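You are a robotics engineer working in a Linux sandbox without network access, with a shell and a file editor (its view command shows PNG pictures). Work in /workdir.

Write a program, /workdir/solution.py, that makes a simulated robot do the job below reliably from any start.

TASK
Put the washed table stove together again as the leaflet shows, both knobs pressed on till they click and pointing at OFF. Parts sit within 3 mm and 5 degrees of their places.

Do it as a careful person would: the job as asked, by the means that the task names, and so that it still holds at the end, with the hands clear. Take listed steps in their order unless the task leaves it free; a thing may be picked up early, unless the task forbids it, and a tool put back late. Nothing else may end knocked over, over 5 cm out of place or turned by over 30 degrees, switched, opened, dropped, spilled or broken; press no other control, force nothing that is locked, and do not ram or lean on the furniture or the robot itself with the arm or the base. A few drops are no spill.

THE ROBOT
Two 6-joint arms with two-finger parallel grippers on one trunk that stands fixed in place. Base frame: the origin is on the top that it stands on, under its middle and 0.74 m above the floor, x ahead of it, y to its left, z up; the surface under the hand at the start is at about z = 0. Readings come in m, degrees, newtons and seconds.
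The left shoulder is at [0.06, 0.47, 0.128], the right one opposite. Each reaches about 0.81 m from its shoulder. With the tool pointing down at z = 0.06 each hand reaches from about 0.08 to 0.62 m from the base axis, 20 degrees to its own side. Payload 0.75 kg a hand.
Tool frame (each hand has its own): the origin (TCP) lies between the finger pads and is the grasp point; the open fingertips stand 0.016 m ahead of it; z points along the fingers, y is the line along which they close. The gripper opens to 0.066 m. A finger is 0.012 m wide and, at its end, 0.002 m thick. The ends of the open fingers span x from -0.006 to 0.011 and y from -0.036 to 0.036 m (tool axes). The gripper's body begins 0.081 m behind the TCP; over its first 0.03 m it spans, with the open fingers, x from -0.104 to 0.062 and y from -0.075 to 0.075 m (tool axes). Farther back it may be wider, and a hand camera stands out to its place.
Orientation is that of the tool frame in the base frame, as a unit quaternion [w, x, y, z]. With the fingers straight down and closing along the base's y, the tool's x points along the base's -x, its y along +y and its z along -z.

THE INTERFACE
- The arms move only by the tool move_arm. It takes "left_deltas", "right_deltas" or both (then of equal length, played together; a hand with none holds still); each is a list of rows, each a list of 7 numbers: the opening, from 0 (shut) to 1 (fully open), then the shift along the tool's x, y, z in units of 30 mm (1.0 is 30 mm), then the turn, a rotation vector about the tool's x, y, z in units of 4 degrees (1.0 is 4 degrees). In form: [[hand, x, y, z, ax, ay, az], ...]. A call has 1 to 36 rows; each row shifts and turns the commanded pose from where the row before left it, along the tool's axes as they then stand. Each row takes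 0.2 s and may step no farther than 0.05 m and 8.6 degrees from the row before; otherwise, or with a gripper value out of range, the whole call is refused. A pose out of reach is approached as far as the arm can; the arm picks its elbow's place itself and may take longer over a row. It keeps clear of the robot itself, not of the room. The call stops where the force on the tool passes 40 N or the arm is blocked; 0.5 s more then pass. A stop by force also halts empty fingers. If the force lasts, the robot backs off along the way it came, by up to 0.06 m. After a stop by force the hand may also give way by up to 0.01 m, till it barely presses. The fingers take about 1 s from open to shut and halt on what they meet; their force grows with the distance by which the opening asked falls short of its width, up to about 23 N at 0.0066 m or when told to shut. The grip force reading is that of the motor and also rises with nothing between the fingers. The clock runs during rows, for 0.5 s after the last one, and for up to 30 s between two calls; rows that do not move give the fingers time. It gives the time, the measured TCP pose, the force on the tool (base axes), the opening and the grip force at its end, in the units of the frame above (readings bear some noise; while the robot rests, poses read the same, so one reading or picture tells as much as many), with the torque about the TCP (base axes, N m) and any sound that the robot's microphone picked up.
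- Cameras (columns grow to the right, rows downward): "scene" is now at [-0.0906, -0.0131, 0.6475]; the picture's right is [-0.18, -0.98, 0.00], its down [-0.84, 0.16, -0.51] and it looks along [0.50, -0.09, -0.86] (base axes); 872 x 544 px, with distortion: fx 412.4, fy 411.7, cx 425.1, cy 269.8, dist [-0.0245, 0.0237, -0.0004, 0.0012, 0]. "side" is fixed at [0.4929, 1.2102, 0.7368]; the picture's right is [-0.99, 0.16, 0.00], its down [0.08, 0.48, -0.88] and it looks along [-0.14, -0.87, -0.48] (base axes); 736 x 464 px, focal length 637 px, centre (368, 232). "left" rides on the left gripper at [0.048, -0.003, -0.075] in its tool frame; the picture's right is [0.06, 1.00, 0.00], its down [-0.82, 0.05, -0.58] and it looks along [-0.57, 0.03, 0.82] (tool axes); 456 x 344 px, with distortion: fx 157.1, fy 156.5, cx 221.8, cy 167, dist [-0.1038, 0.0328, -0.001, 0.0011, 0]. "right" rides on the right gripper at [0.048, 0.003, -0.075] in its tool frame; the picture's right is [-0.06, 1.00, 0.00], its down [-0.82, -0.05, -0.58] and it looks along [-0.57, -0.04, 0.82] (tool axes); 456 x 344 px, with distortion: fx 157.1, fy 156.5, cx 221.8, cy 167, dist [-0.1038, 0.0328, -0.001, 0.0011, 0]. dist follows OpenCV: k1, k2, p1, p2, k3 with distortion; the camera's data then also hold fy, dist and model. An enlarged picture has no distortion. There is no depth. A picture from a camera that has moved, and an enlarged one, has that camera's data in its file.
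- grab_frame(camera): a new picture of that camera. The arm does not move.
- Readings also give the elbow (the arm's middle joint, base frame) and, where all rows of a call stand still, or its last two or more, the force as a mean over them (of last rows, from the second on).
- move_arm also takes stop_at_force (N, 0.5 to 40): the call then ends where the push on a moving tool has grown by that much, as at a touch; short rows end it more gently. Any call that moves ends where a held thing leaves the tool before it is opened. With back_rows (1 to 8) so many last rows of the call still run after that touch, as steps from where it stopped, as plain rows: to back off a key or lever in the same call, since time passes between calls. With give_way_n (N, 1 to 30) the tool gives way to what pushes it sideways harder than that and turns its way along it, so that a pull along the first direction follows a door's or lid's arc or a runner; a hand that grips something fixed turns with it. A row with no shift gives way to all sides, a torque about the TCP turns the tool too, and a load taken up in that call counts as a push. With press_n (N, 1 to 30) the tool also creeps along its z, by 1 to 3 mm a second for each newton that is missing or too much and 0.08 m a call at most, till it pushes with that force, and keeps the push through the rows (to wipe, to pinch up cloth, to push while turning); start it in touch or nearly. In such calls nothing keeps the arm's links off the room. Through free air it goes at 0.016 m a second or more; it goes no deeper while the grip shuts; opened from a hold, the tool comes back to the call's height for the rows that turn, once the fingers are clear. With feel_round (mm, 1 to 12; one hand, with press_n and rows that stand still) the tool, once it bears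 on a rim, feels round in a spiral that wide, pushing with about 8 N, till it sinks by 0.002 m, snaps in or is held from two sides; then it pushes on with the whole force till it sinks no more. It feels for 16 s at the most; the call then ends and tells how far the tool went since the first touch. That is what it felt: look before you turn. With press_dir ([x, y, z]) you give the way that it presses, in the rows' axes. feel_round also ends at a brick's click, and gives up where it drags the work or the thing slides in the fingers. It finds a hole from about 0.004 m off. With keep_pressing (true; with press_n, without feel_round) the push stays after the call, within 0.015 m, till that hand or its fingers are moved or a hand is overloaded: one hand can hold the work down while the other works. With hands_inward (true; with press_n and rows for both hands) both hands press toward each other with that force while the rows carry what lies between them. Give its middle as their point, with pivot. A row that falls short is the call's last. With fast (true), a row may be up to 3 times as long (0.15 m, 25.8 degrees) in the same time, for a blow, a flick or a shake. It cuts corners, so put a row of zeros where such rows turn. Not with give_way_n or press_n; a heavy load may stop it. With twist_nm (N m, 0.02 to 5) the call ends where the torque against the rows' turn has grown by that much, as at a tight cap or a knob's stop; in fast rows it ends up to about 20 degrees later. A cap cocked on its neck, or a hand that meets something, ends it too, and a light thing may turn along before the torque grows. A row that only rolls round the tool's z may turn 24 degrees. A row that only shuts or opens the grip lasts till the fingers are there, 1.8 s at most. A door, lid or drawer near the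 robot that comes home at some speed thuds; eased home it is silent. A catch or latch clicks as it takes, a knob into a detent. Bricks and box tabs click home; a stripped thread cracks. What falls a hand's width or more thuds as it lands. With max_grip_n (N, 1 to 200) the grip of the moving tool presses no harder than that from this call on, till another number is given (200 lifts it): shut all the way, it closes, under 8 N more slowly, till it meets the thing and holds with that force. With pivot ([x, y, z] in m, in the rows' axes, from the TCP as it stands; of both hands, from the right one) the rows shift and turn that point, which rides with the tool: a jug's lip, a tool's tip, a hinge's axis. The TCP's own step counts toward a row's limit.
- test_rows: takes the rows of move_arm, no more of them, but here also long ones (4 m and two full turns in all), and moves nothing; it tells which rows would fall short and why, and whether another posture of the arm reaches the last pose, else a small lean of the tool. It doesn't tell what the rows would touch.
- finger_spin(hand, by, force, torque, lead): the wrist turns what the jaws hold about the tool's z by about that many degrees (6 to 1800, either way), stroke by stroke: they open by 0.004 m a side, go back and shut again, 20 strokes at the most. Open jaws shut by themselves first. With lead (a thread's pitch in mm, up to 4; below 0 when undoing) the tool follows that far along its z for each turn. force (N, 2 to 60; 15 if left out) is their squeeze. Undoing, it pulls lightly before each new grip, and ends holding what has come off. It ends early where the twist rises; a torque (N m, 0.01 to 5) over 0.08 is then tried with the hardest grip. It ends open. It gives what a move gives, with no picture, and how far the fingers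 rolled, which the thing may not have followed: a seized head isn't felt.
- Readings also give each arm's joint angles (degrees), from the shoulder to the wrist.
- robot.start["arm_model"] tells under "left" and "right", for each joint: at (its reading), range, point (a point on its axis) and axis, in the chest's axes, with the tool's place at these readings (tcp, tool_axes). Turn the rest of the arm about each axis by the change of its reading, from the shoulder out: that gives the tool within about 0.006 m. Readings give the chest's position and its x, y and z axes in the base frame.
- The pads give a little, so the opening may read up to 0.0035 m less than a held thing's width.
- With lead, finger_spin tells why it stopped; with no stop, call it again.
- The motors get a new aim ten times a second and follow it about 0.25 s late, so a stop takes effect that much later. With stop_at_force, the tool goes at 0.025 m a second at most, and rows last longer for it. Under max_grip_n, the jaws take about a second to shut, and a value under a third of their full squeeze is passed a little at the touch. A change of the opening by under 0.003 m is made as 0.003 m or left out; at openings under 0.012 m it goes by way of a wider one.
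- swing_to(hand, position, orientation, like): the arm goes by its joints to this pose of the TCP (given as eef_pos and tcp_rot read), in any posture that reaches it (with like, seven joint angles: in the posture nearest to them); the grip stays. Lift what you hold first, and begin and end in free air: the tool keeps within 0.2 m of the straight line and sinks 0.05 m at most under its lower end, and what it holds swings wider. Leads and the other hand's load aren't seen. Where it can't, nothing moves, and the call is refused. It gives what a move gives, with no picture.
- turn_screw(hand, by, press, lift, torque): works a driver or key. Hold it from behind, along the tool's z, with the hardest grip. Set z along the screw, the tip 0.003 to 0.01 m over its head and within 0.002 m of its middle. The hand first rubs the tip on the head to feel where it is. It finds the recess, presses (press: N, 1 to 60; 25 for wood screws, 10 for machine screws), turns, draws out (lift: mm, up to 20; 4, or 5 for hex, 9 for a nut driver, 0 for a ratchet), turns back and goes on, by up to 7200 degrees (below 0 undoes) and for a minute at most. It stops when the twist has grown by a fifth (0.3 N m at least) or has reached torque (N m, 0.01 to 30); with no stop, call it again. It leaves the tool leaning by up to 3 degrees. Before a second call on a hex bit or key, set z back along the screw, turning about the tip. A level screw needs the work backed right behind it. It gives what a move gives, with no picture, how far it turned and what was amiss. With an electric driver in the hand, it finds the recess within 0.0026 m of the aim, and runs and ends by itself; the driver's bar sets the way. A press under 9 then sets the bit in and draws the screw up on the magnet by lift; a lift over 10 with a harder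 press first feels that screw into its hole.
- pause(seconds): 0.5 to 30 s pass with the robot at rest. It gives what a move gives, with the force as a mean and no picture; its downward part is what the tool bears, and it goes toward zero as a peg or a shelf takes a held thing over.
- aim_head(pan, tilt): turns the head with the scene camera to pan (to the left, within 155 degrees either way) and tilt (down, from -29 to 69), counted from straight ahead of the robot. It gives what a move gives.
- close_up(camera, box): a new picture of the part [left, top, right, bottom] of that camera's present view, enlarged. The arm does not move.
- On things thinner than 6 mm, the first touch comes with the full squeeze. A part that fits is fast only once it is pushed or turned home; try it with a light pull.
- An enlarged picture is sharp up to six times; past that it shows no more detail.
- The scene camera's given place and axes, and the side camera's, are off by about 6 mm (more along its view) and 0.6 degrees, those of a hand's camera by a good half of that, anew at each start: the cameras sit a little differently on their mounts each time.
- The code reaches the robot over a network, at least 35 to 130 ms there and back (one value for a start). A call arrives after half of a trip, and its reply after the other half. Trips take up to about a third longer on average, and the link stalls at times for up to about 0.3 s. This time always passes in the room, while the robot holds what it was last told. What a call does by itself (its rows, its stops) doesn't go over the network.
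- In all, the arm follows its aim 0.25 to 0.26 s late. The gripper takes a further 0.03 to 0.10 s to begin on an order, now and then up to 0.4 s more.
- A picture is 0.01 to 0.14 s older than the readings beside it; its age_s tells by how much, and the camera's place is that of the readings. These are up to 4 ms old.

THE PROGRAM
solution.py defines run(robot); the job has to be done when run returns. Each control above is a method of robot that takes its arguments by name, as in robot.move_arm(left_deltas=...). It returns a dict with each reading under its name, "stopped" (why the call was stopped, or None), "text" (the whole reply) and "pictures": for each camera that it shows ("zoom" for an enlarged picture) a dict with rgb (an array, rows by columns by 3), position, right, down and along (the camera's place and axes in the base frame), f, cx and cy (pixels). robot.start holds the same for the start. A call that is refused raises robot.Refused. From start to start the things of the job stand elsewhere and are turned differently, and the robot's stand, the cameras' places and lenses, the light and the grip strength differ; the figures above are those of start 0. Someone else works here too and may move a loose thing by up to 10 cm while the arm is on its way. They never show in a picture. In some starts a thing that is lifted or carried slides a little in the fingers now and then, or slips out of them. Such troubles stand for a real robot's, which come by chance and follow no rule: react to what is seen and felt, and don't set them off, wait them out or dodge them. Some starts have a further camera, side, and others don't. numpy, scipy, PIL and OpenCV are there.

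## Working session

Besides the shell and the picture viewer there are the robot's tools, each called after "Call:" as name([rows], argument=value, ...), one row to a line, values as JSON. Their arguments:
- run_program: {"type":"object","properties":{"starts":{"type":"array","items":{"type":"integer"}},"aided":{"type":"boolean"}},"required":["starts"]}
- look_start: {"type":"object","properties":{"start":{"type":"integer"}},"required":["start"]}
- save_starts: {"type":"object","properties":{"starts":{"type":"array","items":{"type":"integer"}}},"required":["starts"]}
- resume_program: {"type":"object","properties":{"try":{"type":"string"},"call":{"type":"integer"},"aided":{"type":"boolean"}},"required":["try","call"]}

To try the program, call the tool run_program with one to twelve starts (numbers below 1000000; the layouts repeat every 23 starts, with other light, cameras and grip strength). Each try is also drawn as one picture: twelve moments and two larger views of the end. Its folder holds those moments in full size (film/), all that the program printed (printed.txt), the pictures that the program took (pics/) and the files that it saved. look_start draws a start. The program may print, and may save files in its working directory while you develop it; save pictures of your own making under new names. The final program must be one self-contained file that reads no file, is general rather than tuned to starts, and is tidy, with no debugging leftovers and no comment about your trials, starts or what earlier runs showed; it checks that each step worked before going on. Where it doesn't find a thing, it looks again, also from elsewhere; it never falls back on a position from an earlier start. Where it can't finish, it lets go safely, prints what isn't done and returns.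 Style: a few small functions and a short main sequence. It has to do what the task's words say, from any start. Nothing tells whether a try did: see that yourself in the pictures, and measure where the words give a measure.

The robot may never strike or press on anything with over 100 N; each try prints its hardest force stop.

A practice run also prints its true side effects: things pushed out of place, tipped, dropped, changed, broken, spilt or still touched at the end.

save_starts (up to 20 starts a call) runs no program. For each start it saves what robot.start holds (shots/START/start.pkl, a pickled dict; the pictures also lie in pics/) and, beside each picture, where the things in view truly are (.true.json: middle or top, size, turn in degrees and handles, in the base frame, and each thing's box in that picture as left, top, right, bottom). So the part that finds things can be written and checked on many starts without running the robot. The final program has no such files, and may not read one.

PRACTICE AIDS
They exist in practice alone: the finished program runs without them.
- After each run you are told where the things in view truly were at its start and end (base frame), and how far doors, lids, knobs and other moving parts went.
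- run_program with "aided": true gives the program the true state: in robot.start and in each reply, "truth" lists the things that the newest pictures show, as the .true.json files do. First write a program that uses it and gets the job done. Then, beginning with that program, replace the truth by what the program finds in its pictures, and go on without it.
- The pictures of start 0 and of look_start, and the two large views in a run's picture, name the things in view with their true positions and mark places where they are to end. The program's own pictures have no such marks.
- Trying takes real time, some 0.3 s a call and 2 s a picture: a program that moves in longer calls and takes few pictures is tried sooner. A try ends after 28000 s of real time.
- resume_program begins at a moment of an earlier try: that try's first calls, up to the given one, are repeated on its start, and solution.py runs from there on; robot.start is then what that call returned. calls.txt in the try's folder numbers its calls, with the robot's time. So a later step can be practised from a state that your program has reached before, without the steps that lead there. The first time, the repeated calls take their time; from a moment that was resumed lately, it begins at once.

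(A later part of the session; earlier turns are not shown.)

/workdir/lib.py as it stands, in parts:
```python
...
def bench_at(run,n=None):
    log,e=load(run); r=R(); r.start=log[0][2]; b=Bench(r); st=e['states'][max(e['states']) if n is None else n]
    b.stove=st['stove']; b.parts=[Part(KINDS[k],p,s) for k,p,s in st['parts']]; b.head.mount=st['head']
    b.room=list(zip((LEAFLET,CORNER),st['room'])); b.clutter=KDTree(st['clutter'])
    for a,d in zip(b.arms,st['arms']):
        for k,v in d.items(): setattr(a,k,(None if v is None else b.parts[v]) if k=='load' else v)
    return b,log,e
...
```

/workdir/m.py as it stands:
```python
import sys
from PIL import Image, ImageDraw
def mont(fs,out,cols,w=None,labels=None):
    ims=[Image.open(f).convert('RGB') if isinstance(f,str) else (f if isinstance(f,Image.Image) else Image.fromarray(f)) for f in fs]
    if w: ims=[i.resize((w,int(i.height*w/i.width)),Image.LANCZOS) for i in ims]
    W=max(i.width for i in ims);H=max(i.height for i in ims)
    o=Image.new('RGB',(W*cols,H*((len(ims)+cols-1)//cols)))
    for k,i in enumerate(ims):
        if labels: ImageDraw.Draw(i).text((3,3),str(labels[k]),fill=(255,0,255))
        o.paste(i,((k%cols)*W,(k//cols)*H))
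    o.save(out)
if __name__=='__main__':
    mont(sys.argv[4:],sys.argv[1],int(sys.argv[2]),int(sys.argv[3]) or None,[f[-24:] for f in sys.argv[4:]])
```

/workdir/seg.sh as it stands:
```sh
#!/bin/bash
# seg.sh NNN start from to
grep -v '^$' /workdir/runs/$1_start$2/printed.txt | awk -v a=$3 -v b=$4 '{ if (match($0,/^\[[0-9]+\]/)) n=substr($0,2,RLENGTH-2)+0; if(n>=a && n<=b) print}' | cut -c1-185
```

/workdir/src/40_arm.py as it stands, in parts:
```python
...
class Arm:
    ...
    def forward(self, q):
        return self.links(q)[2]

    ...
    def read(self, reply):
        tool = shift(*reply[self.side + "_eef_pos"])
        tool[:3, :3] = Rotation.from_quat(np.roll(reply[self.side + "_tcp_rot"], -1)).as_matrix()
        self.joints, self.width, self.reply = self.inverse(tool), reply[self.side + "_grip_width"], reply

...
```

```bash
cd /workdir && ./seg.sh 020 60 250 540 | grep -v ' move ' | cut -c1-165; echo; ./seg.sh 020 65 225 470 | grep -v ' move ' | cut -c1-165
```

```text
[251]   approach small burner crown 0.88*/0.88 [-5.0  0.9  0.4  0.0  0.0 -0.0] at [ 239 -445    0] err [-5.7  0.6  0.2] tilt 0.0/0 
[253]   approach small burner crown 0.00/0.00 [ 0.0 -0.0  0.0 -0.0  0.0 -0.0] at [ 239 -445    0] err [  3.3  74.6   0.2] tilt 0.0/0 FAILED
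Looking again: the small burner crown is not where it was.
[266]   fit stove 0.95 709 [ 0.0  0.4  0.1  0.0 -0.0  0.0] at [ 288 -158    0] 170.8
[298]   see pan stand 0.81 606 at [459 143  -1] err [ 0.6 -0.8 -1.1] tilt 0.1/0 yaw 0.3
[300]   see pan stand 0.84 644 at [ 375 -538    0] err [-0.5 -0.7 -0.9] tilt 0.1/0 yaw 0.4
[302]   see pan stand 0.24 178 at [ 414  144    0] err [-43.8  -0.5  -1.0] tilt 0.5/0 yaw 0.7
[304]   see stove knob 0.95 139 at [ 659   98    0] err [-0.0 -1.1 -0.2] tilt 0.1/0 yaw 0.8
[306]   see stove knob 0.94 124 at [ 500 -710    0] err [-0.0 -0.5 -0.2] tilt 0.1/0 yaw -0.0
[308]   see stove knob 0.28 27 at [ 424 -478    0] err [-76.0 232.4   0.4] tilt 0.0/0 yaw 65.7
[310]   see stove knob 0.25 37 at [ 190 -179   60] err [-468.7 -277.9   60.1] tilt 0.0/0 yaw 118.6
[312]   see large flame cap 0.82 94 at [ 483  282    0] err [-0.8 -1.7  0.5] tilt 0.4/0
[314]   see large flame cap 0.00 0 at [ 389 -243   60] err [ -94.8 -526.9   60.0] tilt 0.0/0
[316]   see large flame cap 0.47 14 at [ 373 -217   60] err [-110.8 -500.6   60.0] tilt 0.0/0
[318]   see small flame cap 0.58 14 at [ 367 -214   60] err [-207.5  273.0   60.0] tilt 0.0/0
[320]   see small flame cap 0.81 79 at [ 572 -488    0] err [-1.5 -0.6  0.4] tilt 0.3/0
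[322]   see small flame cap 0.00 0 at [ 403 -241   60] err [-170.9  245.5   60.0] tilt 0.0/0
[324]   see small burner crown 0.77 108 at [ 235 -520    0] err [-0.8  0.1 -0.1] tilt 0.1/0
[326]   see small burner crown 0.76 13 at [ 362 -212   60] err [ 126.5  308.4   60.2] tilt 0.0/0
[328]   see small burner crown 0.34 48 at [ 303  506    0] err [  67.2 1026.4   -0.1] tilt 0.1/0
[330]   see knob bezel 0.87 103 at [ 224  280    0] err [ 0.0 -0.8  0.2] tilt 0.2/0
[332]   see knob bezel 0.79 86 at [ 413 -663    0] err [-0.2 -0.7  0.3] tilt 0.2/0
[334]   see knob bezel 0.42 49 at [ 615 -298    0] err [ 202.3  363.9    0.3] tilt 0.1/0
[336]   see knob bezel 0.46 53 at [ 643 -177    0] err [ 229.9  484.7    0.5] tilt 0.0/0
[338] SURVEY missing [] corner [ 775.0 -790.0] cpu 39
[338] ==== small burner crown right cost 2.2 grasp 5 seat 0 from [ 235.0 -520.0   -0.0] cpu 0.6
[341]   approach small burner crown 0.88*/0.89 [-6.0  0.7  0.6  0.0 -0.1 -0.0] at [ 229 -519    0] err [-6.8  0.8  0.4] tilt 0.1/0 
[343]   approach small burner crown 0.87*/0.87 [-0.9  0.4  0.4 -0.0 -0.0 -0.0] at [ 228 -519    1] err [-7.6  1.2  0.8] tilt 0.2/0 
[349]   hold small burner crown 0.79*/0.81/0.80/0.77/0.56/0.80/0.44 [ 0.3  0.0  0.2 -0.2 -0.3 -0.0] at [ 227 -518   29] err [-7.9  0.4  0.6] tilt 0.2/0 
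[350] !! [] stopped in row 7 (right hand): the held thing left the tool; the commanded pose is now the measured one
Looking again: the right arm was held up (stopped in row 7 (right hand): the held thing left the tool; the commanded pose is now the measured one).
[363]   fit stove 0.94 702 [ 0.1  0.2  0.0  0.0 -0.0  0.0] at [ 288 -159    0] 170.8
[395]   see pan stand 0.81 607 at [459 143  -1] err [ 0.6 -0.8 -1.1] tilt 0.1/0 yaw 0.3
[397]   see pan stand 0.84 649 at [ 374 -538    0] err [-0.6 -0.6 -0.9] tilt 0.1/0 yaw 0.4
[399]   see pan stand 0.24 181 at [ 414  144    0] err [-44.0  -0.5  -0.9] tilt 0.4/0 yaw 0.6
[401]   see stove knob 0.94 137 at [ 659   98    0] err [ 0.0 -1.1 -0.3] tilt 0.0/0 yaw 0.9
[403]   see stove knob 0.93 122 at [ 500 -710    0] err [-0.1 -0.4 -0.2] tilt 0.1/0 yaw -0.1
[405]   see stove knob 0.14 22 at [ 211  280    0] err [-448.3  180.7   -0.1] tilt 0.0/0 yaw 165.7
[407]   see stove knob 0.27 39 at [  78 -489    0] err [-422.3  221.0    0.0] tilt 0.1/0 yaw -0.6
[409]   see large flame cap 0.81 93 at [ 483  282    0] err [-0.8 -1.7  0.4] tilt 0.4/0
[411]   see large flame cap 0.50 17 at [ 373 -216   60] err [-110.6 -500.4   59.9] tilt 0.0/0
[413]   see large flame cap 0.26 10 at [ 435 -580    0] err [ -49.5 -864.4   -0.2] tilt 0.0/0
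[415]   see small flame cap 0.57 13 at [ 366 -214   60] err [-207.8  273.1   60.0] tilt 0.0/0
[417]   see small flame cap 0.82 80 at [ 573 -488    0] err [-1.4 -0.6  0.4] tilt 0.3/0
[419]   see small flame cap 0.00 0 at [ 403 -241   60] err [-170.8  245.8   60.0] tilt 0.0/0
[421]   see small burner crown 0.86 12 at [ 363 -212   60] err [ 109.6  315.0   60.2] tilt 0.0/0
[423]   see small burner crown 0.74 104 at [ 252 -527    0] err [-0.8 -0.3 -0.1] tilt 0.1/0
[425]   see small burner crown 0.31 38 at [ 184 -184   60] err [-68.8 343.0  60.0] tilt 0.0/0
[427]   see knob bezel 0.91 107 at [ 224  280    0] err [ 0.0 -0.7  0.0] tilt 0.2/0
[429]   see knob bezel 0.50 58 at [ 257 -534    0] err [-155.7  128.0    0.1] tilt 0.1/0
[431]   see knob bezel 0.75 82 at [ 413 -663    0] err [-0.5 -0.6  0.3] tilt 0.2/0
[433]   see knob bezel 0.33 38 at [ 534  540    0] err [ 309.8  259.1    0.1] tilt 0.0/0
[435] SURVEY missing [] corner [ 775.0 -790.0] cpu 39
[435] ==== small burner crown right cost 2.0 grasp 0 seat 0 from [ 363.0 -212.0   60.0] cpu 0.7
[438]   approach small burner crown 0.00/0.00 [ 0.0  0.0  0.0  0.0  0.0  0.0] at [ 363 -212   60] err [ 109.6  315.0   60.2] tilt 0.0/0 FAILED
Looking again: the small burner crown is not where it was.
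[451]   fit stove 0.92 685 [ 0.2  0.2 -0.0  0.0  0.0 -0.0] at [ 288 -159    0] 170.8
[483]   see pan stand 0.82 615 at [459 143  -1] err [ 0.6 -0.8 -1.1] tilt 0.1/0 yaw 0.3
[485]   see pan stand 0.84 646 at [ 374 -538    0] err [-0.5 -0.7 -1.0] tilt 0.1/0 yaw 0.4
[487]   see pan stand 0.24 175 at [414 144  -1] err [-43.9  -0.4  -1.0] tilt 0.3/0 yaw 0.5
[489]   see stove knob 0.95 125 at [ 500 -710    0] err [-0.1 -0.5 -0.1] tilt 0.1/0 yaw 0.0
[491]   see stove knob 0.92 135 at [ 659   98    0] err [-0.0 -1.1 -0.3] tilt 0.1/0 yaw 1.0
[493]   see stove knob 0.29 27 at [ 424 -477    0] err [-76.0 232.8   0.3] tilt 0.0/0 yaw 66.1
[495]   see stove knob 0.24 36 at [  80 -488    0] err [-419.7  221.9   -0.0] tilt 0.1/0 yaw 10.9
[497]   see large flame cap 0.81 93 at [ 483  282    0] err [-0.8 -1.7  0.4] tilt 0.4/0
[499]   see large flame cap 0.55 17 at [ 373 -216   60] err [-110.5 -500.0   60.0] tilt 0.0/0
[501]   see large flame cap 0.00 0 at [ 388 -244   60] err [ -96.3 -528.2   60.0] tilt 0.0/0
[503]   see small flame cap 0.70 14 at [ 366 -214   60] err [-207.6  273.1   60.0] tilt 0.0/0
[505]   see small flame cap 0.81 79 at [ 573 -488    0] err [-1.4 -0.6  0.3] tilt 0.3/0
[507]   see small flame cap 0.00 0 at [ 403 -241   60] err [-170.8  245.7   60.0] tilt 0.0/0
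[509]   see small burner crown 1.00 13 at [ 363 -212   60] err [ 109.6  315.1   60.2] tilt 0.0/0
[511]   see small burner crown 0.74 104 at [ 252 -527    0] err [-0.8 -0.4 -0.1] tilt 0.0/0
[513]   see small burner crown 0.36 50 at [ 303  507    0] err [  50.1 1033.6   -0.1] tilt 0.1/0
[515]   see knob bezel 0.91 107 at [ 224  280    0] err [ 0.1 -0.8  0.0] tilt 0.2/0
[517]   see knob bezel 0.53 62 at [ 257 -534    0] err [-155.6  128.0    0.1] tilt 0.1/0
[519]   see knob bezel 0.78 85 at [ 413 -663    0] err [-0.3 -0.7  0.3] tilt 0.2/0
[521]   see knob bezel 0.41 47 at [ 616 -298    0] err [ 202.9  364.1    0.3] tilt 0.0/0
[523] SURVEY missing [] corner [ 775.0 -790.0] cpu 39
[523] ==== small burner crown right cost 2.3 grasp 1 seat 0 from [ 363.0 -212.0   60.0] cpu 0.7
[526]   approach small burner crown 0.36*/0.39 [ 1.3 -3.4  0.1  0.2  0.0 -0.0] at [ 364 -215   60] err [ 110.8  311.6   60.3] tilt 0.2/0 
[528]   approach small burner crown 0.50*/0.00 [ 2.4 -1.0  0.6  0.0 -0.0  0.0] at [ 366 -216   61] err [ 113.2  310.6   60.9] tilt 0.2/0 
Looking again: the fingers missed the small burner crown.

[226]   approach small burner crown 0.00/0.00 [ 0.0  0.0  0.0 -0.0  0.0 -0.0] at [ 361 -363    2] err [-35.2  70.6   2.0] tilt 0.5/0 FAILED
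Looking again: the small burner crown is not where it was.
[239]   fit stove 0.93 692 [-0.2 -0.1  0.0  0.0 -0.0 -0.0] at [ 282   32    0] 7.4
[271]   see pan stand 0.78 595 at [ 434  298    0] err [ 0.1 -1.6 -0.3] tilt 0.0/0 yaw -0.0
[273]   see pan stand 0.68 517 at [ 522 -318    0] err [ 0.2 -1.4 -0.7] tilt 0.1/0 yaw -0.3
[275]   see pan stand 0.26 142 at [ 434  225    0] err [  0.3 -75.1  -0.6] tilt 0.0/0 yaw 0.0
[277]   see stove knob 0.92 120 at [ 405  410    0] err [ 0.6 -1.9  0.0] tilt 0.0/0 yaw 0.1
[279]   see stove knob 0.87 120 at [ 537 -451    0] err [-0.3 -1.7 -0.1] tilt 0.0/0 yaw 0.5
[281]   see stove knob 0.23 30 at [ 364  246    0] err [ -40.2 -166.2    0.1] tilt 0.0/0 yaw 133.5
[283]   see stove knob 0.26 40 at [-12 -33   0] err [-416.1 -444.9    0.2] tilt 0.2/0 yaw 11.5
[285]   see large flame cap 0.80 92 at [ 448  511    1] err [ 0.0 -2.5  0.5] tilt 0.4/0
[287]   see large flame cap 0.19 5 at [ 185   62   60] err [-262.8 -451.6   60.0] tilt 0.0/0
[289]   see large flame cap 0.19 22 at [  77  500    0] err [-371.3  -13.8   -0.2] tilt 0.0/0
[291]   see small flame cap 0.85 83 at [ 125 -344    1] err [-0.4 -0.0  1.1] tilt 0.3/0
[293]   see small flame cap 0.35 9 at [ 179   61   60] err [  53.6  405.4   60.1] tilt 0.0/0
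[295]   see small flame cap 0.35 34 at [ 403 -440    0] err [277.9 -96.4  -0.4] tilt 0.0/0
[297]   see small burner crown 0.71 100 at [ 396 -435    0] err [-0.5 -0.6 -0.2] tilt 0.1/0
[299]   see small burner crown 0.27 8 at [ 173   57   60] err [-222.6  490.9   60.3] tilt 0.0/0
[301]   see small burner crown 0.34 48 at [ 204 -381    1] err [-192.2   53.0    0.5] tilt 0.2/0
[303]   see knob bezel 0.77 88 at [ 584  372    0] err [ 0.1 -1.2  0.4] tilt 0.1/0
[305]   see knob bezel 0.92 108 at [ 209 -386   -1] err [-0.3 -1.3 -0.2] tilt 0.1/0
[307]   see knob bezel 0.34 40 at [615 -24   0] err [  30.6 -396.6    0.5] tilt 0.1/0
[309]   see knob bezel 0.43 50 at [612 -80   0] err [  27.7 -453.1    0.5] tilt 0.0/0
[311] SURVEY missing [] corner [ 770.0 -590.0] cpu 40
[311] ==== small burner crown right cost 3.9 grasp 2 seat 0 from [ 396.0 -435.0   -0.0] cpu 0.6
[314]   approach small burner crown 0.72*/0.72 [ 0.4  2.3  0.6  0.2 -0.5  0.0] at [ 396 -432    0] err [-0.1  1.7  0.4] tilt 0.5/0 
[316]   approach small burner crown 0.63*/0.64 [-1.0 -1.4  0.1  0.0  0.1 -0.0] at [ 395 -434    0] err [-1.1  0.3  0.5] tilt 0.5/0 
[322]   hold small burner crown 0.58*/0.57/0.58/0.22/0.24/0.49/0.28 [-0.3  0.1 -0.5  0.1 -0.1 -0.1] at [ 394 -434   29] err [-1.2  0.1  0.5] tilt 0.5/0 
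[325]   hold small burner crown 0.66*/0.65/0.64/0.29/0.25/0.65/0.23 [ 0.1  0.0 -0.1  0.0  0.0 -0.0] at [ 356   63  116] err [ 0.6 -0.9  0.3] tilt 0.7/1 
[327]   fit stove 0.78 173 [ 0.8 -0.0  0.5 -0.0 -0.1 -0.1] at [ 282   32    0] 7.3
[329]   hold small burner crown 0.66*/0.67/0.67/0.21/0.27/0.66/0.28 [ 0.0 -0.0 -0.1 -0.0  0.1  0.0] at [ 370   87   88] err [ 0.3 -0.7 -0.0] tilt 0.0/0 
[338]   rest small burner crown 0.67*/0.68/0.68 [ 0.1  1.0 -0.3  0.1 -0.2  0.0] at [ 368   88   70] err [ 0.3 -1.5  0.3] tilt 0.2/0 
[340] ==== large flame cap left cost 1.7 grasp 0 seat 0 from [ 448.0  511.0    1.0] cpu 0.7
[343]   approach large flame cap 0.92*/0.96 [ 2.4 -1.0  0.8 -0.3 -0.0 -0.0] at [ 450  510    1] err [ 2.4 -3.5  1.4] tilt 0.4/0 
[345]   approach large flame cap 0.95*/0.96 [-1.2  1.1  0.3 -0.3 -0.0  0.0] at [ 449  512    2] err [ 1.2 -2.4  1.7] tilt 0.5/0 
[351]   hold large flame cap 0.91*/0.91/0.90/0.91/0.91/0.90/0.42 [ 0.3  0.1  0.1  0.2 -0.5  0.0] at [ 447  512   25] err [ 1.2 -1.2  1.9] tilt 1.2/0 
[354]   hold large flame cap 0.78*/0.79/0.77/0.46/0.46/0.60/0.36 [-0.1  0.0  0.1 -0.0 -0.0 -0.0] at [ 183   62  140] err [ 0.2  0.4  0.3] tilt 0.3/1 
[356]   fit stove 0.92 248 [ 0.5  0.9 -0.0  0.0 -0.2  0.2] at [ 282   33    0] 7.5
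[358]   hold large flame cap 0.78*/0.77/0.62/0.45/0.77/0.64/0.59 [-0.0 -0.0  0.0 -0.0 -0.0 -0.0] at [ 185   65  100] err [ 0.5  0.6  0.4] tilt 0.1/1 
[366]   rest large flame cap 0.91*/0.91/0.90 [ 0.2 -1.2  0.6 -0.3 -0.1  0.0] at [ 184   63   87] err [-0.2 -0.5  0.2] tilt 0.4/0 
[368] ==== small flame cap right cost 4.9 grasp 6 seat 0 from [ 125.0 -344.0    1.0] cpu 0.6
[371]   approach small flame cap 0.89*/0.89 [ 0.5  0.4 -0.5 -0.1 -0.0  0.0] at [ 125 -344    1] err [ 0.1  0.4  0.6] tilt 0.4/0 
[373]   approach small flame cap 0.98*/0.98 [-0.1 -1.4  0.1  0.0 -0.0  0.0] at [ 125 -345    1] err [ 0.0 -1.0  0.7] tilt 0.4/0 
[379]   hold small flame cap 0.92*/0.92/0.92/0.90/0.90/0.93/0.93 [-0.0 -0.0 -0.1  0.1  0.0  0.0] at [ 123 -343   26] err [ 0.0 -1.4 -0.0] tilt 1.0/1 
[382]   hold small flame cap 0.92*/0.90/0.93/0.92/0.93/0.91/0.92 [-0.6  0.1  0.5  0.0  0.0  0.0] at [ 365   60  133] err [ 0.9 -0.6  0.9] tilt 0.4/2 
[384]   fit stove 0.98 264 [ 0.2 -0.1  1.1 -0.1  0.1 -0.0] at [ 282   32    1] 7.3
[386]   hold small flame cap 0.93*/0.92/0.91/0.92/0.92/0.95/0.95 [-0.0 -0.0  0.1 -0.0 -0.0 -0.0] at [ 368   88  101] err [ 0.4 -1.4  0.7] tilt 0.3/1 
[389]   blocked small flame cap [ 1.2 -0.3  6.0]
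[393]   blocked small flame cap [ 3.6  2.5  4.2]
[397]   blocked small flame cap [ 0.4  2.2  3.7]
[401]   blocked small flame cap [ 1.9  0.5  4.0]
[405]   blocked small flame cap [ 0.7  1.1  2.9]
[413]   rest small flame cap 0.94*/0.94/0.93 [ 2.1 -0.1 -0.3 -0.1  0.1 -0.0] at [ 367   86   87] err [ 0.6 -1.7  0.4] tilt 0.1/0 
[415] ==== pan stand left cost 0.8 grasp 3 seat 1 from [ 434.0  298.0    0.0] cpu 0.4
[418]   approach pan stand 0.89*/0.89 [ 0.7  0.2  1.3 -0.1 -0.0  0.1] at [ 435  299    1] err [ 0.9 -1.3  1.0] tilt 0.2/0 yaw 0.1 
[420]   approach pan stand 0.89*/0.89 [-0.3  0.2  0.2 -0.0 -0.0  0.1] at [ 435  299    2] err [ 0.5 -1.1  1.2] tilt 0.2/0 yaw 0.2 
[425] !! [] stopped in row 6 (left hand): the held thing left the tool; the commanded pose is now the measured one
Looking again: the left arm was held up (stopped in row 6 (left hand): the held thing left the tool; the commanded pose is now the measured one).
[438]   fit stove 0.95 617 [-0.1 -0.2  0.0  0.0 -0.0 -0.0] at [ 282   32    0] 7.4
[470]   see pan stand 0.78 591 at [ 433  298    0] err [-0.4 -1.5 -0.3] tilt 0.0/0 yaw 0.1
```

```bash
cd /workdir && ./seg.sh 020 65 470 610 | grep -v ' move ' | cut -c1-165
```

```text
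[470]   see pan stand 0.78 591 at [ 433  298    0] err [-0.4 -1.5 -0.3] tilt 0.0/0 yaw 0.1
[472]   see pan stand 0.69 519 at [ 522 -318    0] err [ 0.1 -1.4 -0.7] tilt 0.1/0 yaw -0.3
[474]   see stove knob 0.92 120 at [ 405  410    0] err [ 0.7 -1.8 -0.0] tilt 0.0/0 yaw -0.0
[476]   see stove knob 0.88 120 at [ 537 -451    0] err [-0.3 -1.7 -0.1] tilt 0.0/0 yaw 0.6
[478]   see stove knob 0.32 49 at [ 211 -378    0] err [-325.9   71.3   -0.1] tilt 0.0/0 yaw 19.4
[480]   see stove knob 0.25 31 at [ 456 -261   -1] err [-81.0 188.2  -1.1] tilt 0.1/0 yaw 176.2
[482]   see knob bezel 0.76 87 at [ 584  372    0] err [-0.0 -1.3  0.5] tilt 0.1/0
[484]   see knob bezel 0.89 104 at [ 209 -386   -1] err [-0.3 -1.3 -0.1] tilt 0.2/0
[486]   see knob bezel 0.85 23 at [ 366   86   60] err [-218.4 -286.8   60.6] tilt 0.0/0
[488]   see knob bezel 0.44 51 at [612 -80   0] err [  27.7 -453.0    0.6] tilt 0.0/0
[490] SURVEY missing [] corner [ 770.0 -590.0] cpu 36
[490] ==== pan stand left cost 0.8 grasp 0 seat 1 from [ 433.0  298.0    0.0] cpu 0.4
[493]   approach pan stand 0.91*/0.92 [ 1.2 -0.2  1.1 -0.2 -0.1  0.1] at [ 434  298    1] err [ 0.8 -1.6  0.9] tilt 0.2/0 yaw 0.2 
[495]   approach pan stand 0.94*/0.94 [-0.5  0.1  0.1 -0.0 -0.1  0.2] at [ 433  298    1] err [ 0.2 -1.5  0.9] tilt 0.3/0 yaw 0.4 
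[501]   hold pan stand 0.82*/0.82/0.82/0.33/0.41/0.82/0.23 [-0.0 -0.0  0.2  0.1 -0.2  0.0] at [ 432  300   21] err [ 0.8 -1.2  1.4] tilt 0.2/0 yaw 0.1 
[504]   hold pan stand 0.82*/0.82/0.82/0.48/0.82/0.82/0.29 [-0.0 -0.0 -0.0 -0.0 -0.1 -0.0] at [ 367   87  111] err [ 0.4 -0.9  0.8] tilt 0.5/1 yaw 0.3 
[506]   fit stove 0.88 177 [ 0.1 -0.3  1.0 -0.0 -0.1  0.1] at [ 282   32    1] 7.5
[508]   hold pan stand 0.77*/0.78/0.77/0.28/0.77/0.78/0.29 [-0.1  0.0  0.1  0.0  0.0 -0.0] at [ 368   86   74] err [-0.2 -0.6  0.7] tilt 0.2/1 yaw 0.5 
[516]   rest pan stand 0.86*/0.86/0.86 [ 1.3 -0.2 -0.5 -0.1 -0.2  0.1] at [ 368   86   61] err [ 0.2 -1.4  0.1] tilt 0.2/0 yaw -0.5 
[518] ==== pan stand right cost 0.9 grasp 3 seat 0 from [ 522.0 -318.0   -0.0] cpu 0.1
[521]   approach pan stand 0.84*/0.84 [ 1.8  0.1  2.6 -0.1 -0.4  0.0] at [ 522 -317    2] err [ 0.0  0.3  1.9] tilt 0.3/0 yaw -0.3 
[523]   approach pan stand 0.88*/0.88 [-0.3  0.1  0.2 -0.2  0.0 -0.0] at [ 522 -317    3] err [-0.2  0.0  2.1] tilt 0.4/0 yaw -0.3 
[529]   hold pan stand 0.89*/0.89/0.88/0.47/0.88/0.89/0.44 [ 0.2 -0.2 -0.0  0.0  0.0  0.0] at [ 520 -318   22] err [-0.3  0.2  2.8] tilt 0.1/0 yaw 0.1 
[532]   hold pan stand 0.83*/0.84/0.82/0.26/0.86/0.80/0.39 [ 0.0  0.1 -0.0  0.0  0.0  0.0] at [ 181   63  111] err [ 0.9 -0.9  0.3] tilt 0.1/0 yaw 0.3 
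[534]   fit stove 0.69 94 [ 0.7  0.3 -0.3  0.1  0.1 -0.0] at [ 282   33    0] 7.3
[536]   hold pan stand 0.81*/0.81/0.81/0.47/0.81/0.81/0.44 [ 0.0 -0.1  0.2  0.0 -0.0 -0.0] at [ 186   62   73] err [ 0.9 -0.6 -0.0] tilt 0.2/0 yaw -0.4 
[544]   rest pan stand 0.80*/0.81/0.82 [ 0.6 -0.3  0.0  0.0  0.3  0.1] at [ 184   64   60] err [ 1.0 -0.5 -0.4] tilt 0.2/0 yaw 0.5 
[546] ==== knob bezel left cost 3.1 grasp 1 seat 1 from [ 366.0   86.0   60.0] cpu 3.5
[549]   approach knob bezel 0.77*/0.79 [ 5.0 -0.6  0.4  0.1 -0.0 -0.0] at [ 371   86   61] err [-213.4 -287.4   61.0] tilt 0.1/0 
[551]   approach knob bezel 0.60*/0.00 [-0.2 -0.2  0.0  0.0 -0.0 -0.0] at [ 370   85   61] err [-213.5 -287.6   61.0] tilt 0.1/0 
[557]   hold knob bezel 0.20/0.21/0.19/0.18/0.19/0.25/0.23 [-0.0  0.0  0.0  0.0 -0.0  0.0] at [ 370   88   94] err [-213.8 -285.3   94.4] tilt 1.0/0 FAILED
Looking again: the knob bezel is not in the fingers as it was.
[561] !! [] stopped in row 9 (left hand): the force on the tool passed its limit at 40 N (the readings are from after the stop); the commanded pose is now the measur
Looking again: the left arm was held up (stopped in row 9 (left hand): the force on the tool passed its limit at 40 N (the readings are from after the stop); the com
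[565] !! [] stopped in row 10 (left hand): the force on the tool passed its limit at 44 N (the readings are from after the stop); the commanded pose is now the measu
Looking again: the left arm was held up (stopped in row 10 (left hand): the force on the tool passed its limit at 44 N (the readings are from after the stop); the co
[569] !! [] stopped in row 10 (left hand): the force on the tool passed its limit at 46 N (the readings are from after the stop); the commanded pose is now the measu
Looking again: the left arm was held up (stopped in row 10 (left hand): the force on the tool passed its limit at 46 N (the readings are from after the stop); the co
[573] !! [] stopped in row 10 (left hand): the force on the tool passed its limit at 44 N (the readings are from after the stop); the commanded pose is now the measu
Looking again: the left arm was held up (stopped in row 10 (left hand): the force on the tool passed its limit at 44 N (the readings are from after the stop); the co
[577] !! [] stopped in row 10 (left hand): the force on the tool passed its limit at 46 N (the readings are from after the stop); the commanded pose is now the measu
Looking again: the left arm was held up (stopped in row 10 (left hand): the force on the tool passed its limit at 46 N (the readings are from after the stop); the co
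[581] !! [] stopped in row 10 (left hand): the force on the tool passed its limit at 45 N (the readings are from after the stop); the commanded pose is now the measu
Looking again: the left arm was held up (stopped in row 10 (left hand): the force on the tool passed its limit at 45 N (the readings are from after the stop); the co
[585] !! [] stopped in row 10 (left hand): the force on the tool passed its limit at 45 N (the readings are from after the stop); the commanded pose is now the measu
Looking again: the left arm was held up (stopped in row 10 (left hand): the force on the tool passed its limit at 45 N (the readings are from after the stop); the co
[589] !! [] stopped in row 10 (left hand): the force on the tool passed its limit at 45 N (the readings are from after the stop); the commanded pose is now the measu
Looking again: the left arm was held up (stopped in row 10 (left hand): the force on the tool passed its limit at 45 N (the readings are from after the stop); the co
[593] !! [] stopped in row 9 (left hand): the force on the tool passed its limit at 40 N (the readings are from after the stop); the commanded pose is now the measur
Looking again: the left arm was held up (stopped in row 9 (left hand): the force on the tool passed its limit at 40 N (the readings are from after the stop); the com
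[597] !! [] stopped in row 10 (left hand): the force on the tool passed its limit at 62 N (the readings are from after the stop); the commanded pose is now the measu
Looking again: the left arm was held up (stopped in row 10 (left hand): the force on the tool passed its limit at 62 N (the readings are from after the stop); the co
[601] !! [] stopped in row 10 (left hand): the force on the tool passed its limit at 45 N (the readings are from after the stop); the commanded pose is now the measu
Looking again: the left arm was held up (stopped in row 10 (left hand): the force on the tool passed its limit at 45 N (the readings are from after the stop); the co
Stopped: the knob bezel could not be put on. Not put on: knob bezel, stove knob
[605] !! [] stopped in row 10 (left hand): the force on the tool passed its limit at 51 N (the readings are from after the stop); the commanded pose is now the measu
[605] END real 1629 cpu 192
```

View /workdir/runs/020_start65/film.png

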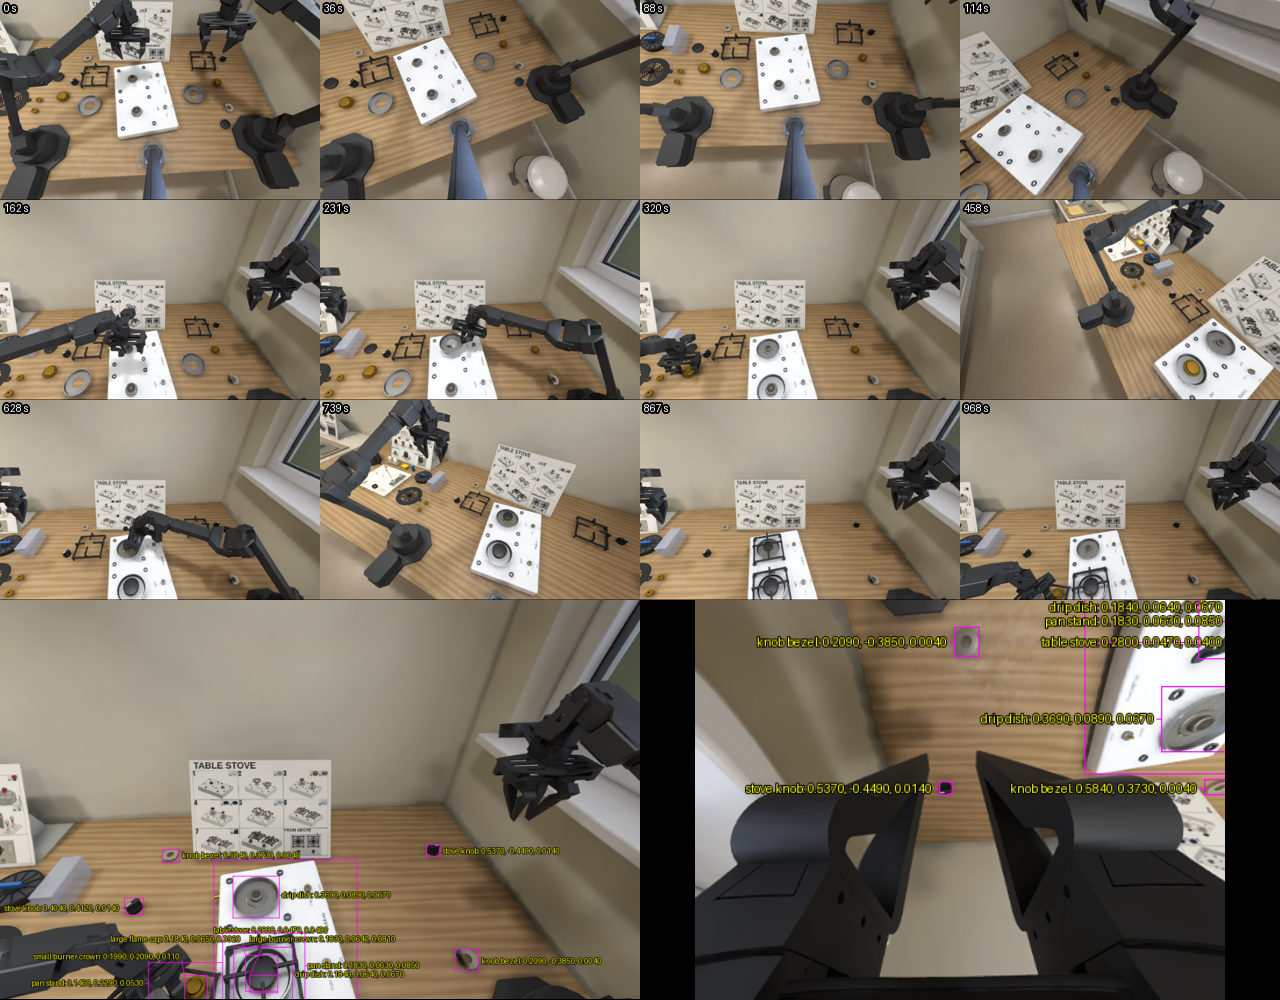

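```bash
cd /workdir && ./seg.sh 020 59 432 472 | cut -c1-150; echo; ./seg.sh 020 59 484 512 | cut -c1-150; echo;  ./seg.sh 020 72 372 416 | cut -c1-150
```

```text
[434]   hold knob bezel 0.69*/0.64/0.70/0.72/0.71/0.69/0.69 [ 0.5  0.0 -0.8 -0.3  0.7 -0.2] at [ 419 -592   40] err [-4.4  2.0 -0.1] tilt 0.8/1 
[437]   hold knob bezel 0.70*/0.72/0.77/0.74/0.78/0.76/0.71 [-0.1  0.1 -0.0 -0.1  0.1 -0.0] at [ 220 -118  116] err [-0.8  1.2  1.1] tilt 0.1/0 
[439]   fit stove 0.59 248 [-0.5  0.5  0.3 -0.3  0.0 -0.0] at [326 -44   0] -88.2
[441]   hold knob bezel 0.79*/0.81/0.81/0.82/0.81/0.76/0.77 [-0.4 -0.2  0.5  0.0 -0.0  0.0] at [ 244 -139   89] err [-1.3  0.9  0.9] tilt 0.3/1 
[443]     move 2 [ 1.2 -0.6 -1.8] F [-1.2 -2.7  2.0] w 43.9
[444]     move 2 [ 1.2 -0.4 -0.3] F [-0.9 -2.0  2.1] w 43.9
[445]     move 2 [ 1.1 -0.3  0.1] F [-0.8  1.6  3.1] w 43.9
[446]     move 2 [ 1.1  0.2  0.5] F [-0.6  4.9  8.3] w 43.9
[447]     move 3 [ 1.1  0.3  4.1] F [-0.7  1.1 11.7] w 43.9
[448]     move 4 [ 1.4  0.4  7.2] F [-2.2 -0.6 19.8] w 43.7
[448]   blocked knob bezel [ 1.4  0.4  8.3]
[450]     move 2 [ 0.5  0.1 -0.2] F [ 0.4  1.0  3.1] w 43.7
[451]     move 2 [ 1.3 -0.1 -1.0] F [ 0.2  0.9  3.5] w 43.7
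[452]     move 2 [ 1.3  0.4 -0.7] F [ 0.3  0.2  3.9] w 43.7
[453]     move 2 [ 1.2  0.1 -0.1] F [-0.1  2.4  7.4] w 43.7
[454]     move 2 [ 1.4  0.3  3.5] F [-1.9  1.5 14.1] w 43.7
[455]     move 4 [ 1.7  0.7  7.2] F [-1.3  0.0 20.2] w 43.7
[455]   blocked knob bezel [ 1.7  0.7  8.3]
[457]     move 2 [ 1.3  0.7  0.2] F [-1.8 -8.2 -0.1] w 43.7
[458]     move 3 [ 0.7  1.1 -0.0] F [-0.1  1.6  4.4] w 43.7
[459]     move 2 [ 1.0  0.8 -0.3] F [ 0.4  0.8  4.3] w 43.7
[460]     move 2 [ 0.8  1.5  0.3] F [-0.1  3.2  7.6] w 43.7
[461]     move 3 [ 0.8  1.6  3.6] F [  0.0   5.0  13.7] w 43.7
[462]     move 4 [ 0.9  1.9  7.2] F [-0.4  2.5 18.7] w 43.7
[462]   blocked knob bezel [ 0.9  1.9  8.4]
[464]     move 2 [ 0.2  0.0  0.9] F [-2.0 -8.2  0.8] w 43.7
[465]     move 3 [ 0.7  0.8 -1.6] F [-0.7 -2.4  2.1] w 43.7
[466]     move 2 [ 0.7  0.7  0.8] F [ 2.8  9.6 -0.6] w 43.7
[467]     move 3 [ 0.3  0.6  0.1] F [ 0.5  0.9  4.0] w 43.7
[468]     move 2 [-0.5  0.7 -0.2] F [ 0.1  2.0  4.2] w 43.7
[469]     move 2 [-0.5  1.0 -0.8] F [-1.0  0.6  6.2] w 43.7
[470]     move 2 [-0.6  1.1  2.8] F [-1.3  0.8  9.9] w 43.7
[471]     move 1 [-0.6  1.1  0.4] F [ 1.7  7.3 -0.4] w 43.7

[484]     move 1 [ 0.8 -0.7 -0.8] F [-13.1  -2.9   1.1] w 30.7
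[487]   hold stove knob 0.85*/0.85/0.85/0.44/0.86/0.67/0.38 [-0.0  0.1 -0.0  0.1  0.1 -0.1] at [ 574 -323   31] err [-2.5  1.0 -1.6] tilt 0.3/0 yaw -0
[490]   hold stove knob 0.84*/0.84/0.68/0.28/0.67/0.69/0.40 [ 0.1 -0.0  0.0  0.0  0.0  0.1] at [ 229 -142  119] err [-0.6  0.8  0.4] tilt 0.3/0 yaw -0
[492]   fit stove 0.68 388 [ 0.8  0.6 -0.0  0.1 -0.1 -0.0] at [326 -45   0] -88.2
[494]   hold stove knob 0.75*/0.76/0.63/0.63/0.77/0.36/0.35 [ 0.0  0.0 -0.0  0.0 -0.0 -0.0] at [ 246 -139   89] err [-1.0  0.8  0.4] tilt 0.5/0 yaw -0
[496]     move 3 [ 0.6  0.9 -0.6] F [-0.3  0.1  6.3] w 10.9
[497]     move 2 [ 0.3  0.6  2.9] F [-1.5 -0.1 15.6] w 10.9
[498]     move 4 [ 0.1  0.7  6.3] F [-4.8 -7.5 16.6] w 10.9
[498]   blocked stove knob [  0.1   0.7  10.4]
[500]     move 2 [-0.4  1.1 -0.1] F [-0.7  0.8  3.8] w 10.9
[501]     move 2 [-0.6  1.0  3.0] F [-0.6  2.0 12.9] w 10.9
[502]     move 4 [-1.0  0.9  6.4] F [-3.5 -2.9 19.6] w 10.9
[502]   blocked stove knob [-1.0  0.9 10.6]
[504]     move 2 [-0.2  0.6  0.4] F [ 0.5  0.7  4.6] w 10.9
[505]     move 3 [-0.2  0.8  2.7] F [  0.7   1.1  11.6] w 10.9
[506]     move 4 [-0.0  0.7  6.1] F [-2.9 -4.2 18.8] w 10.9
[506]   blocked stove knob [-0.0  0.7 10.2]
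[508]     move 3 [-0.1 -0.1 -0.3] F [ 0.0  0.7  6.5] w 10.9
[509]     move 2 [-0.5  1.2 -0.7] F [ 0.1  0.5  4.5] w 10.9
[510]     move 2 [-0.3  1.8  0.3] F [ 0.5  1.3  4.4] w 10.9
[511]     move 3 [-0.7  1.3  0.8] F [-1.1 -0.2  2.7] w 10.9
[512]     move 1 [-0.7  1.6  4.1] F [-1.7 -0.6 12.1] w 10.9

[374]   hold knob bezel 0.70*/0.71/0.75/0.37/0.70/0.73/0.35 [-0.0 -0.0  0.2  0.0  0.0  0.0] at [ 210  100  116] err [ 0.6  1.0  0.5] tilt 0.2/0 
[376]   fit stove 0.69 549 [ 0.2  1.4  0.4  0.2  0.1 -0.1] at [ 303   10    0] -86.9
[378]   hold knob bezel 0.82*/0.82/0.82/0.33/0.82/0.83/0.35 [-0.0 -0.0  0.0 -0.0  0.1 -0.0] at [ 212   97   88] err [ 1.1  0.7  1.0] tilt 0.1/0 
[380]     move 2 [ 0.2  0.8 -0.3] F [ 0.9 -0.9  4.0] w 44.2
[381]     move 2 [ 0.7  1.2 -0.6] F [-0.4  0.0  3.4] w 44.2
[382]     move 2 [ 1.0  0.8 -2.3] F [-1.0  1.9  2.5] w 44.2
[383]     move 1 [ 1.6 -1.0  0.7] F [ 0.4 -0.5  8.8] w 44.2
[384]     move 3 [ 1.8 -2.2  3.3] F [ 2.0 -1.7 12.4] w 43.9
[385]     move 4 [ 2.2 -2.1  6.5] F [ 0.9 -0.7 15.4] w 43.9
[385]   blocked knob bezel [ 2.2 -2.1  7.7]
[387]     move 2 [-0.3  0.6 -0.6] F [ 1.0 -2.1  4.7] w 43.9
[388]     move 2 [-0.1  0.3 -0.6] F [-0.6 -1.1  4.5] w 43.9
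[389]     move 2 [ 0.0 -0.3 -0.4] F [ 0.2 -2.0  4.0] w 43.9
[390]     move 2 [-0.0 -0.0 -0.8] F [-0.7 -0.1  3.8] w 43.9
[391]     move 2 [-0.3 -0.8  2.1] F [ 0.0 -1.2 10.8] w 43.9
[392]     move 3 [-0.2 -0.9  4.6] F [-0.1 -0.6 14.7] w 43.8
[393]     move 5 [-0.3 -0.7  7.7] F [-1.6  2.7 20.3] w 43.7
[393]   blocked knob bezel [-0.3 -0.7  5.2]
[395]     move 2 [ 0.5  0.4  0.2] F [ 1.8 -0.6  4.4] w 43.7
[396]     move 2 [-0.0 -0.4  0.1] F [ 0.0 -0.3  4.8] w 43.7
[397]     move 2 [ 0.2 -1.1  0.6] F [ 0.2 -1.4  3.8] w 43.7
[398]     move 3 [ 0.4 -1.7  0.6] F [ 1.3 -0.8  4.2] w 43.7
[399]     move 3 [ 0.5 -1.3  0.6] F [ 1.3 -1.7  7.7] w 43.7
[400]     move 3 [ 0.6 -1.1  2.8] F [ 1.2 -3.7 10.5] w 43.7
[401]     move 4 [ 0.4 -0.9  5.5] F [  0.5   2.1  13.3] w 43.7
[401]   blocked knob bezel [ 0.4 -0.9  3.0]
[403]     move 2 [ 0.6 -1.2  2.9] F [ 2.9 -9.1  0.9] w 43.6
[404]     move 4 [ 0.6 -0.7 -0.7] F [-0.3  0.2  2.8] w 43.6
[405]     move 2 [ 0.8 -0.6 -1.4] F [ 1.1 -2.4  3.7] w 43.6
[406]     move 2 [ 0.9 -1.0 -0.7] F [ 0.9 -1.7  3.9] w 43.6
[407]     move 2 [ 1.2 -1.0  2.6] F [-0.3  1.5  9.5] w 43.6
[408]     move 4 [ 1.9 -0.5  5.7] F [ 1.0 -1.1 16.6] w 43.6
[408]   blocked knob bezel [ 1.9 -0.5  6.9]
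[410]     move 2 [-0.3 -1.1  0.6] F [  4.2 -10.9  -0.7] w 43.6
[411]     move 3 [-0.9 -0.7  0.6] F [ 0.7 -1.1  4.7] w 43.6
[412]     move 3 [-1.0 -0.2  0.7] F [-0.5 -0.8  3.8] w 43.6
[413]     move 3 [-0.8 -0.6 -0.1] F [ 0.5 -1.9  3.7] w 43.6
[414]     move 2 [-0.6 -0.8 -0.7] F [ 0.1 -0.8  4.1] w 43.6
[415]     move 2 [-0.6 -0.6  1.2] F [ 2.0 -3.4  9.4] w 43.6
[416]     move 3 [-0.4 -0.9  4.4] F [-0.1 -1.1 11.1] w 43.6
```

```bash
cd /workdir && cat > a53.py <<'E'
exec(open('/workdir/lib.py').read())
np.set_printoptions(precision=2)
rows=[]
for run in sorted(glob.glob('runs/020*')):
    b,log,e=bench_at(run); T=e['track']
    for i,t in enumerate(T):
        if t['load'] and not t['free'] and T[i-1]['free'] and T[i-1]['load']:
            arm=b.arms[t['side']=='right']
            er=lambda t:(arm.forward(t['q'])-arm.forward(t['goal']))[:3,3]*1000
            rows.append((run[-2:],t['n'],t['load'],[er(T[j]) for j in range(i-3,i+1)],[T[j]['q']-T[j]['goal'] for j in range(i-3,i+1)],[T[j]['way'] for j in range(i-3,i+1)],[T[j]['goal']-T[j]['q0'] for j in range(i-3,i+1)]))
E=np.array([r[3] for r in rows]); Q=np.array([r[4] for r in rows])
print(len(E)); print('lateral rms by step',np.sqrt((E[...,:2]**2).sum(-1).mean(0)),'p90',np.percentile(norm(E[...,:2],axis=-1),90,axis=0))
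print('joint rms',np.sqrt((Q**2).mean(0)))
for r in rows:
    if r[0] in('59','72') and 'knob' in r[2] and r[1] in (443,496,380,474):
        print(r[:3])
        for e,q,w,d in zip(*r[3:]): print('  ',e,q,w.astype(int),d)
E
python3 a53.py
```

```text
175
lateral rms by step [ 1.29  1.18  0.96  0.87] p90 [ 1.82  1.76  1.44  1.35]
joint rms [[ 0.11  0.29  0.38  0.15  0.32  0.21]
 [ 0.10  0.30  0.37  0.18  0.37  0.24]
 [ 0.09  0.16  0.31  0.15  0.29  0.22]
 [ 0.08  0.16  0.27  0.13  0.25  0.18]]
('59', 443, 'knob bezel')
   [-1.12  1.03 -1.56] [ 0.07  0.23 -0.08  0.28 -0.11  0.06] [-1 -1  1 -1 -1 -1] [-3.84 -1.79  6.01 -1.21 -5.51 -1.73]
   [-0.46 -0.03  0.38] [ 0.11 -0.23  0.25 -0.11 -0.24  0.06] [-1  1  1 -1 -1  1] [-0.26  0.62  0.70 -0.18 -1.26  0.29]
   [ 1.43  0.01 -0.22] [-0.16 -0.13  0.20 -0.15 -0.46 -0.18] [-1  1  1 -1 -1  1] [-0.11  0.64  0.27  0.02 -0.54  0.33]
   [ 1.21 -0.66 -1.80] [-0.14  0.19  0.15 -0.17 -0.22 -0.02] [ 1  1  1 -1 -1  1] [ 0.16  0.42  0.13  0.10 -0.10  0.45]
('59', 496, 'stove knob')
   [ 0.04  1.07 -0.45] [-0.04  0.15 -0.12  0.19 -0.13  0.16] [-1  1  1 -1 -1 -1] [-1.82  2.46  0.95 -0.53 -3.76 -0.96]
   [ 2.07  1.27 -0.71] [ 0.01  0.49 -0.42 -0.47  0.08  0.35] [-1  1  1 -1 -1  1] [-0.00  0.51  1.33 -0.54 -1.60  0.40]
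   [ 0.97 -0.18  1.18] [-0.01  0.01 -0.22 -0.26  0.30  0.22] [-1 -1  1  1 -1  1] [-0.02 -0.06  1.12  0.32 -1.18  0.01]
   [ 0.61  0.85 -0.60] [ 0.04  0.29 -0.24 -0.15  0.07  0.25] [-1  1  1  1 -1  1] [ 0.01  0.26  0.63  0.16 -0.95 -0.01]
('72', 380, 'knob bezel')
   [-0.21 -1.11  0.68] [-0.18  0.01 -0.16  0.19 -0.04 -0.25] [ 1  1  1  1 -1 -1] [ 0.16  1.19  1.73 -0.07 -3.11 -0.16]
   [-0.38 -1.54 -0.76] [-0.08  0.25 -0.20 -0.12 -0.09 -0.24] [ 1  1  1  1 -1  1] [ 0.22  0.71  1.10  0.08 -1.60  0.31]
   [-0.42  0.95 -0.76] [ 0.08 -0.13  0.34 -0.17 -0.21 -0.03] [ 1  1  1  1 -1  1] [ 0.06  0.13  0.89  0.16 -1.01  0.21]
   [ 0.16  0.75 -0.31] [ 0.10 -0.13  0.25 -0.08 -0.19 -0.03] [ 1  1  1  1 -1  1] [-0.08  0.38  0.04  0.17 -0.42  0.03]
('72', 474, 'stove knob')
   [-0.19  0.97  0.44] [ 0.06  0.18 -0.35  0.04  0.25 -0.23] [-1  1  1 -1 -1 -1] [-0.47  0.78  3.21 -0.47 -4.17 -0.58]
   [ 0.14 -0.45  0.84] [ 0.08 -0.08 -0.06 -0.27  0.19  0.01] [-1  1  1  1 -1  1] [-0.27  0.43  1.35  0.26 -1.84  0.09]
   [ 0.17 -0.26  0.55] [ 0.03 -0.25  0.26 -0.15 -0.31 -0.06] [-1  1  1  1 -1  1] [-0.07  0.38  0.81  0.24 -1.29  0.03]
   [ 0.89 -0.07  0.28] [-0.05 -0.16  0.18 -0.16 -0.32 -0.12] [-1  1  1  1 -1  1] [-0.03  0.46  0.16  0.15 -0.32  0.06]
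```

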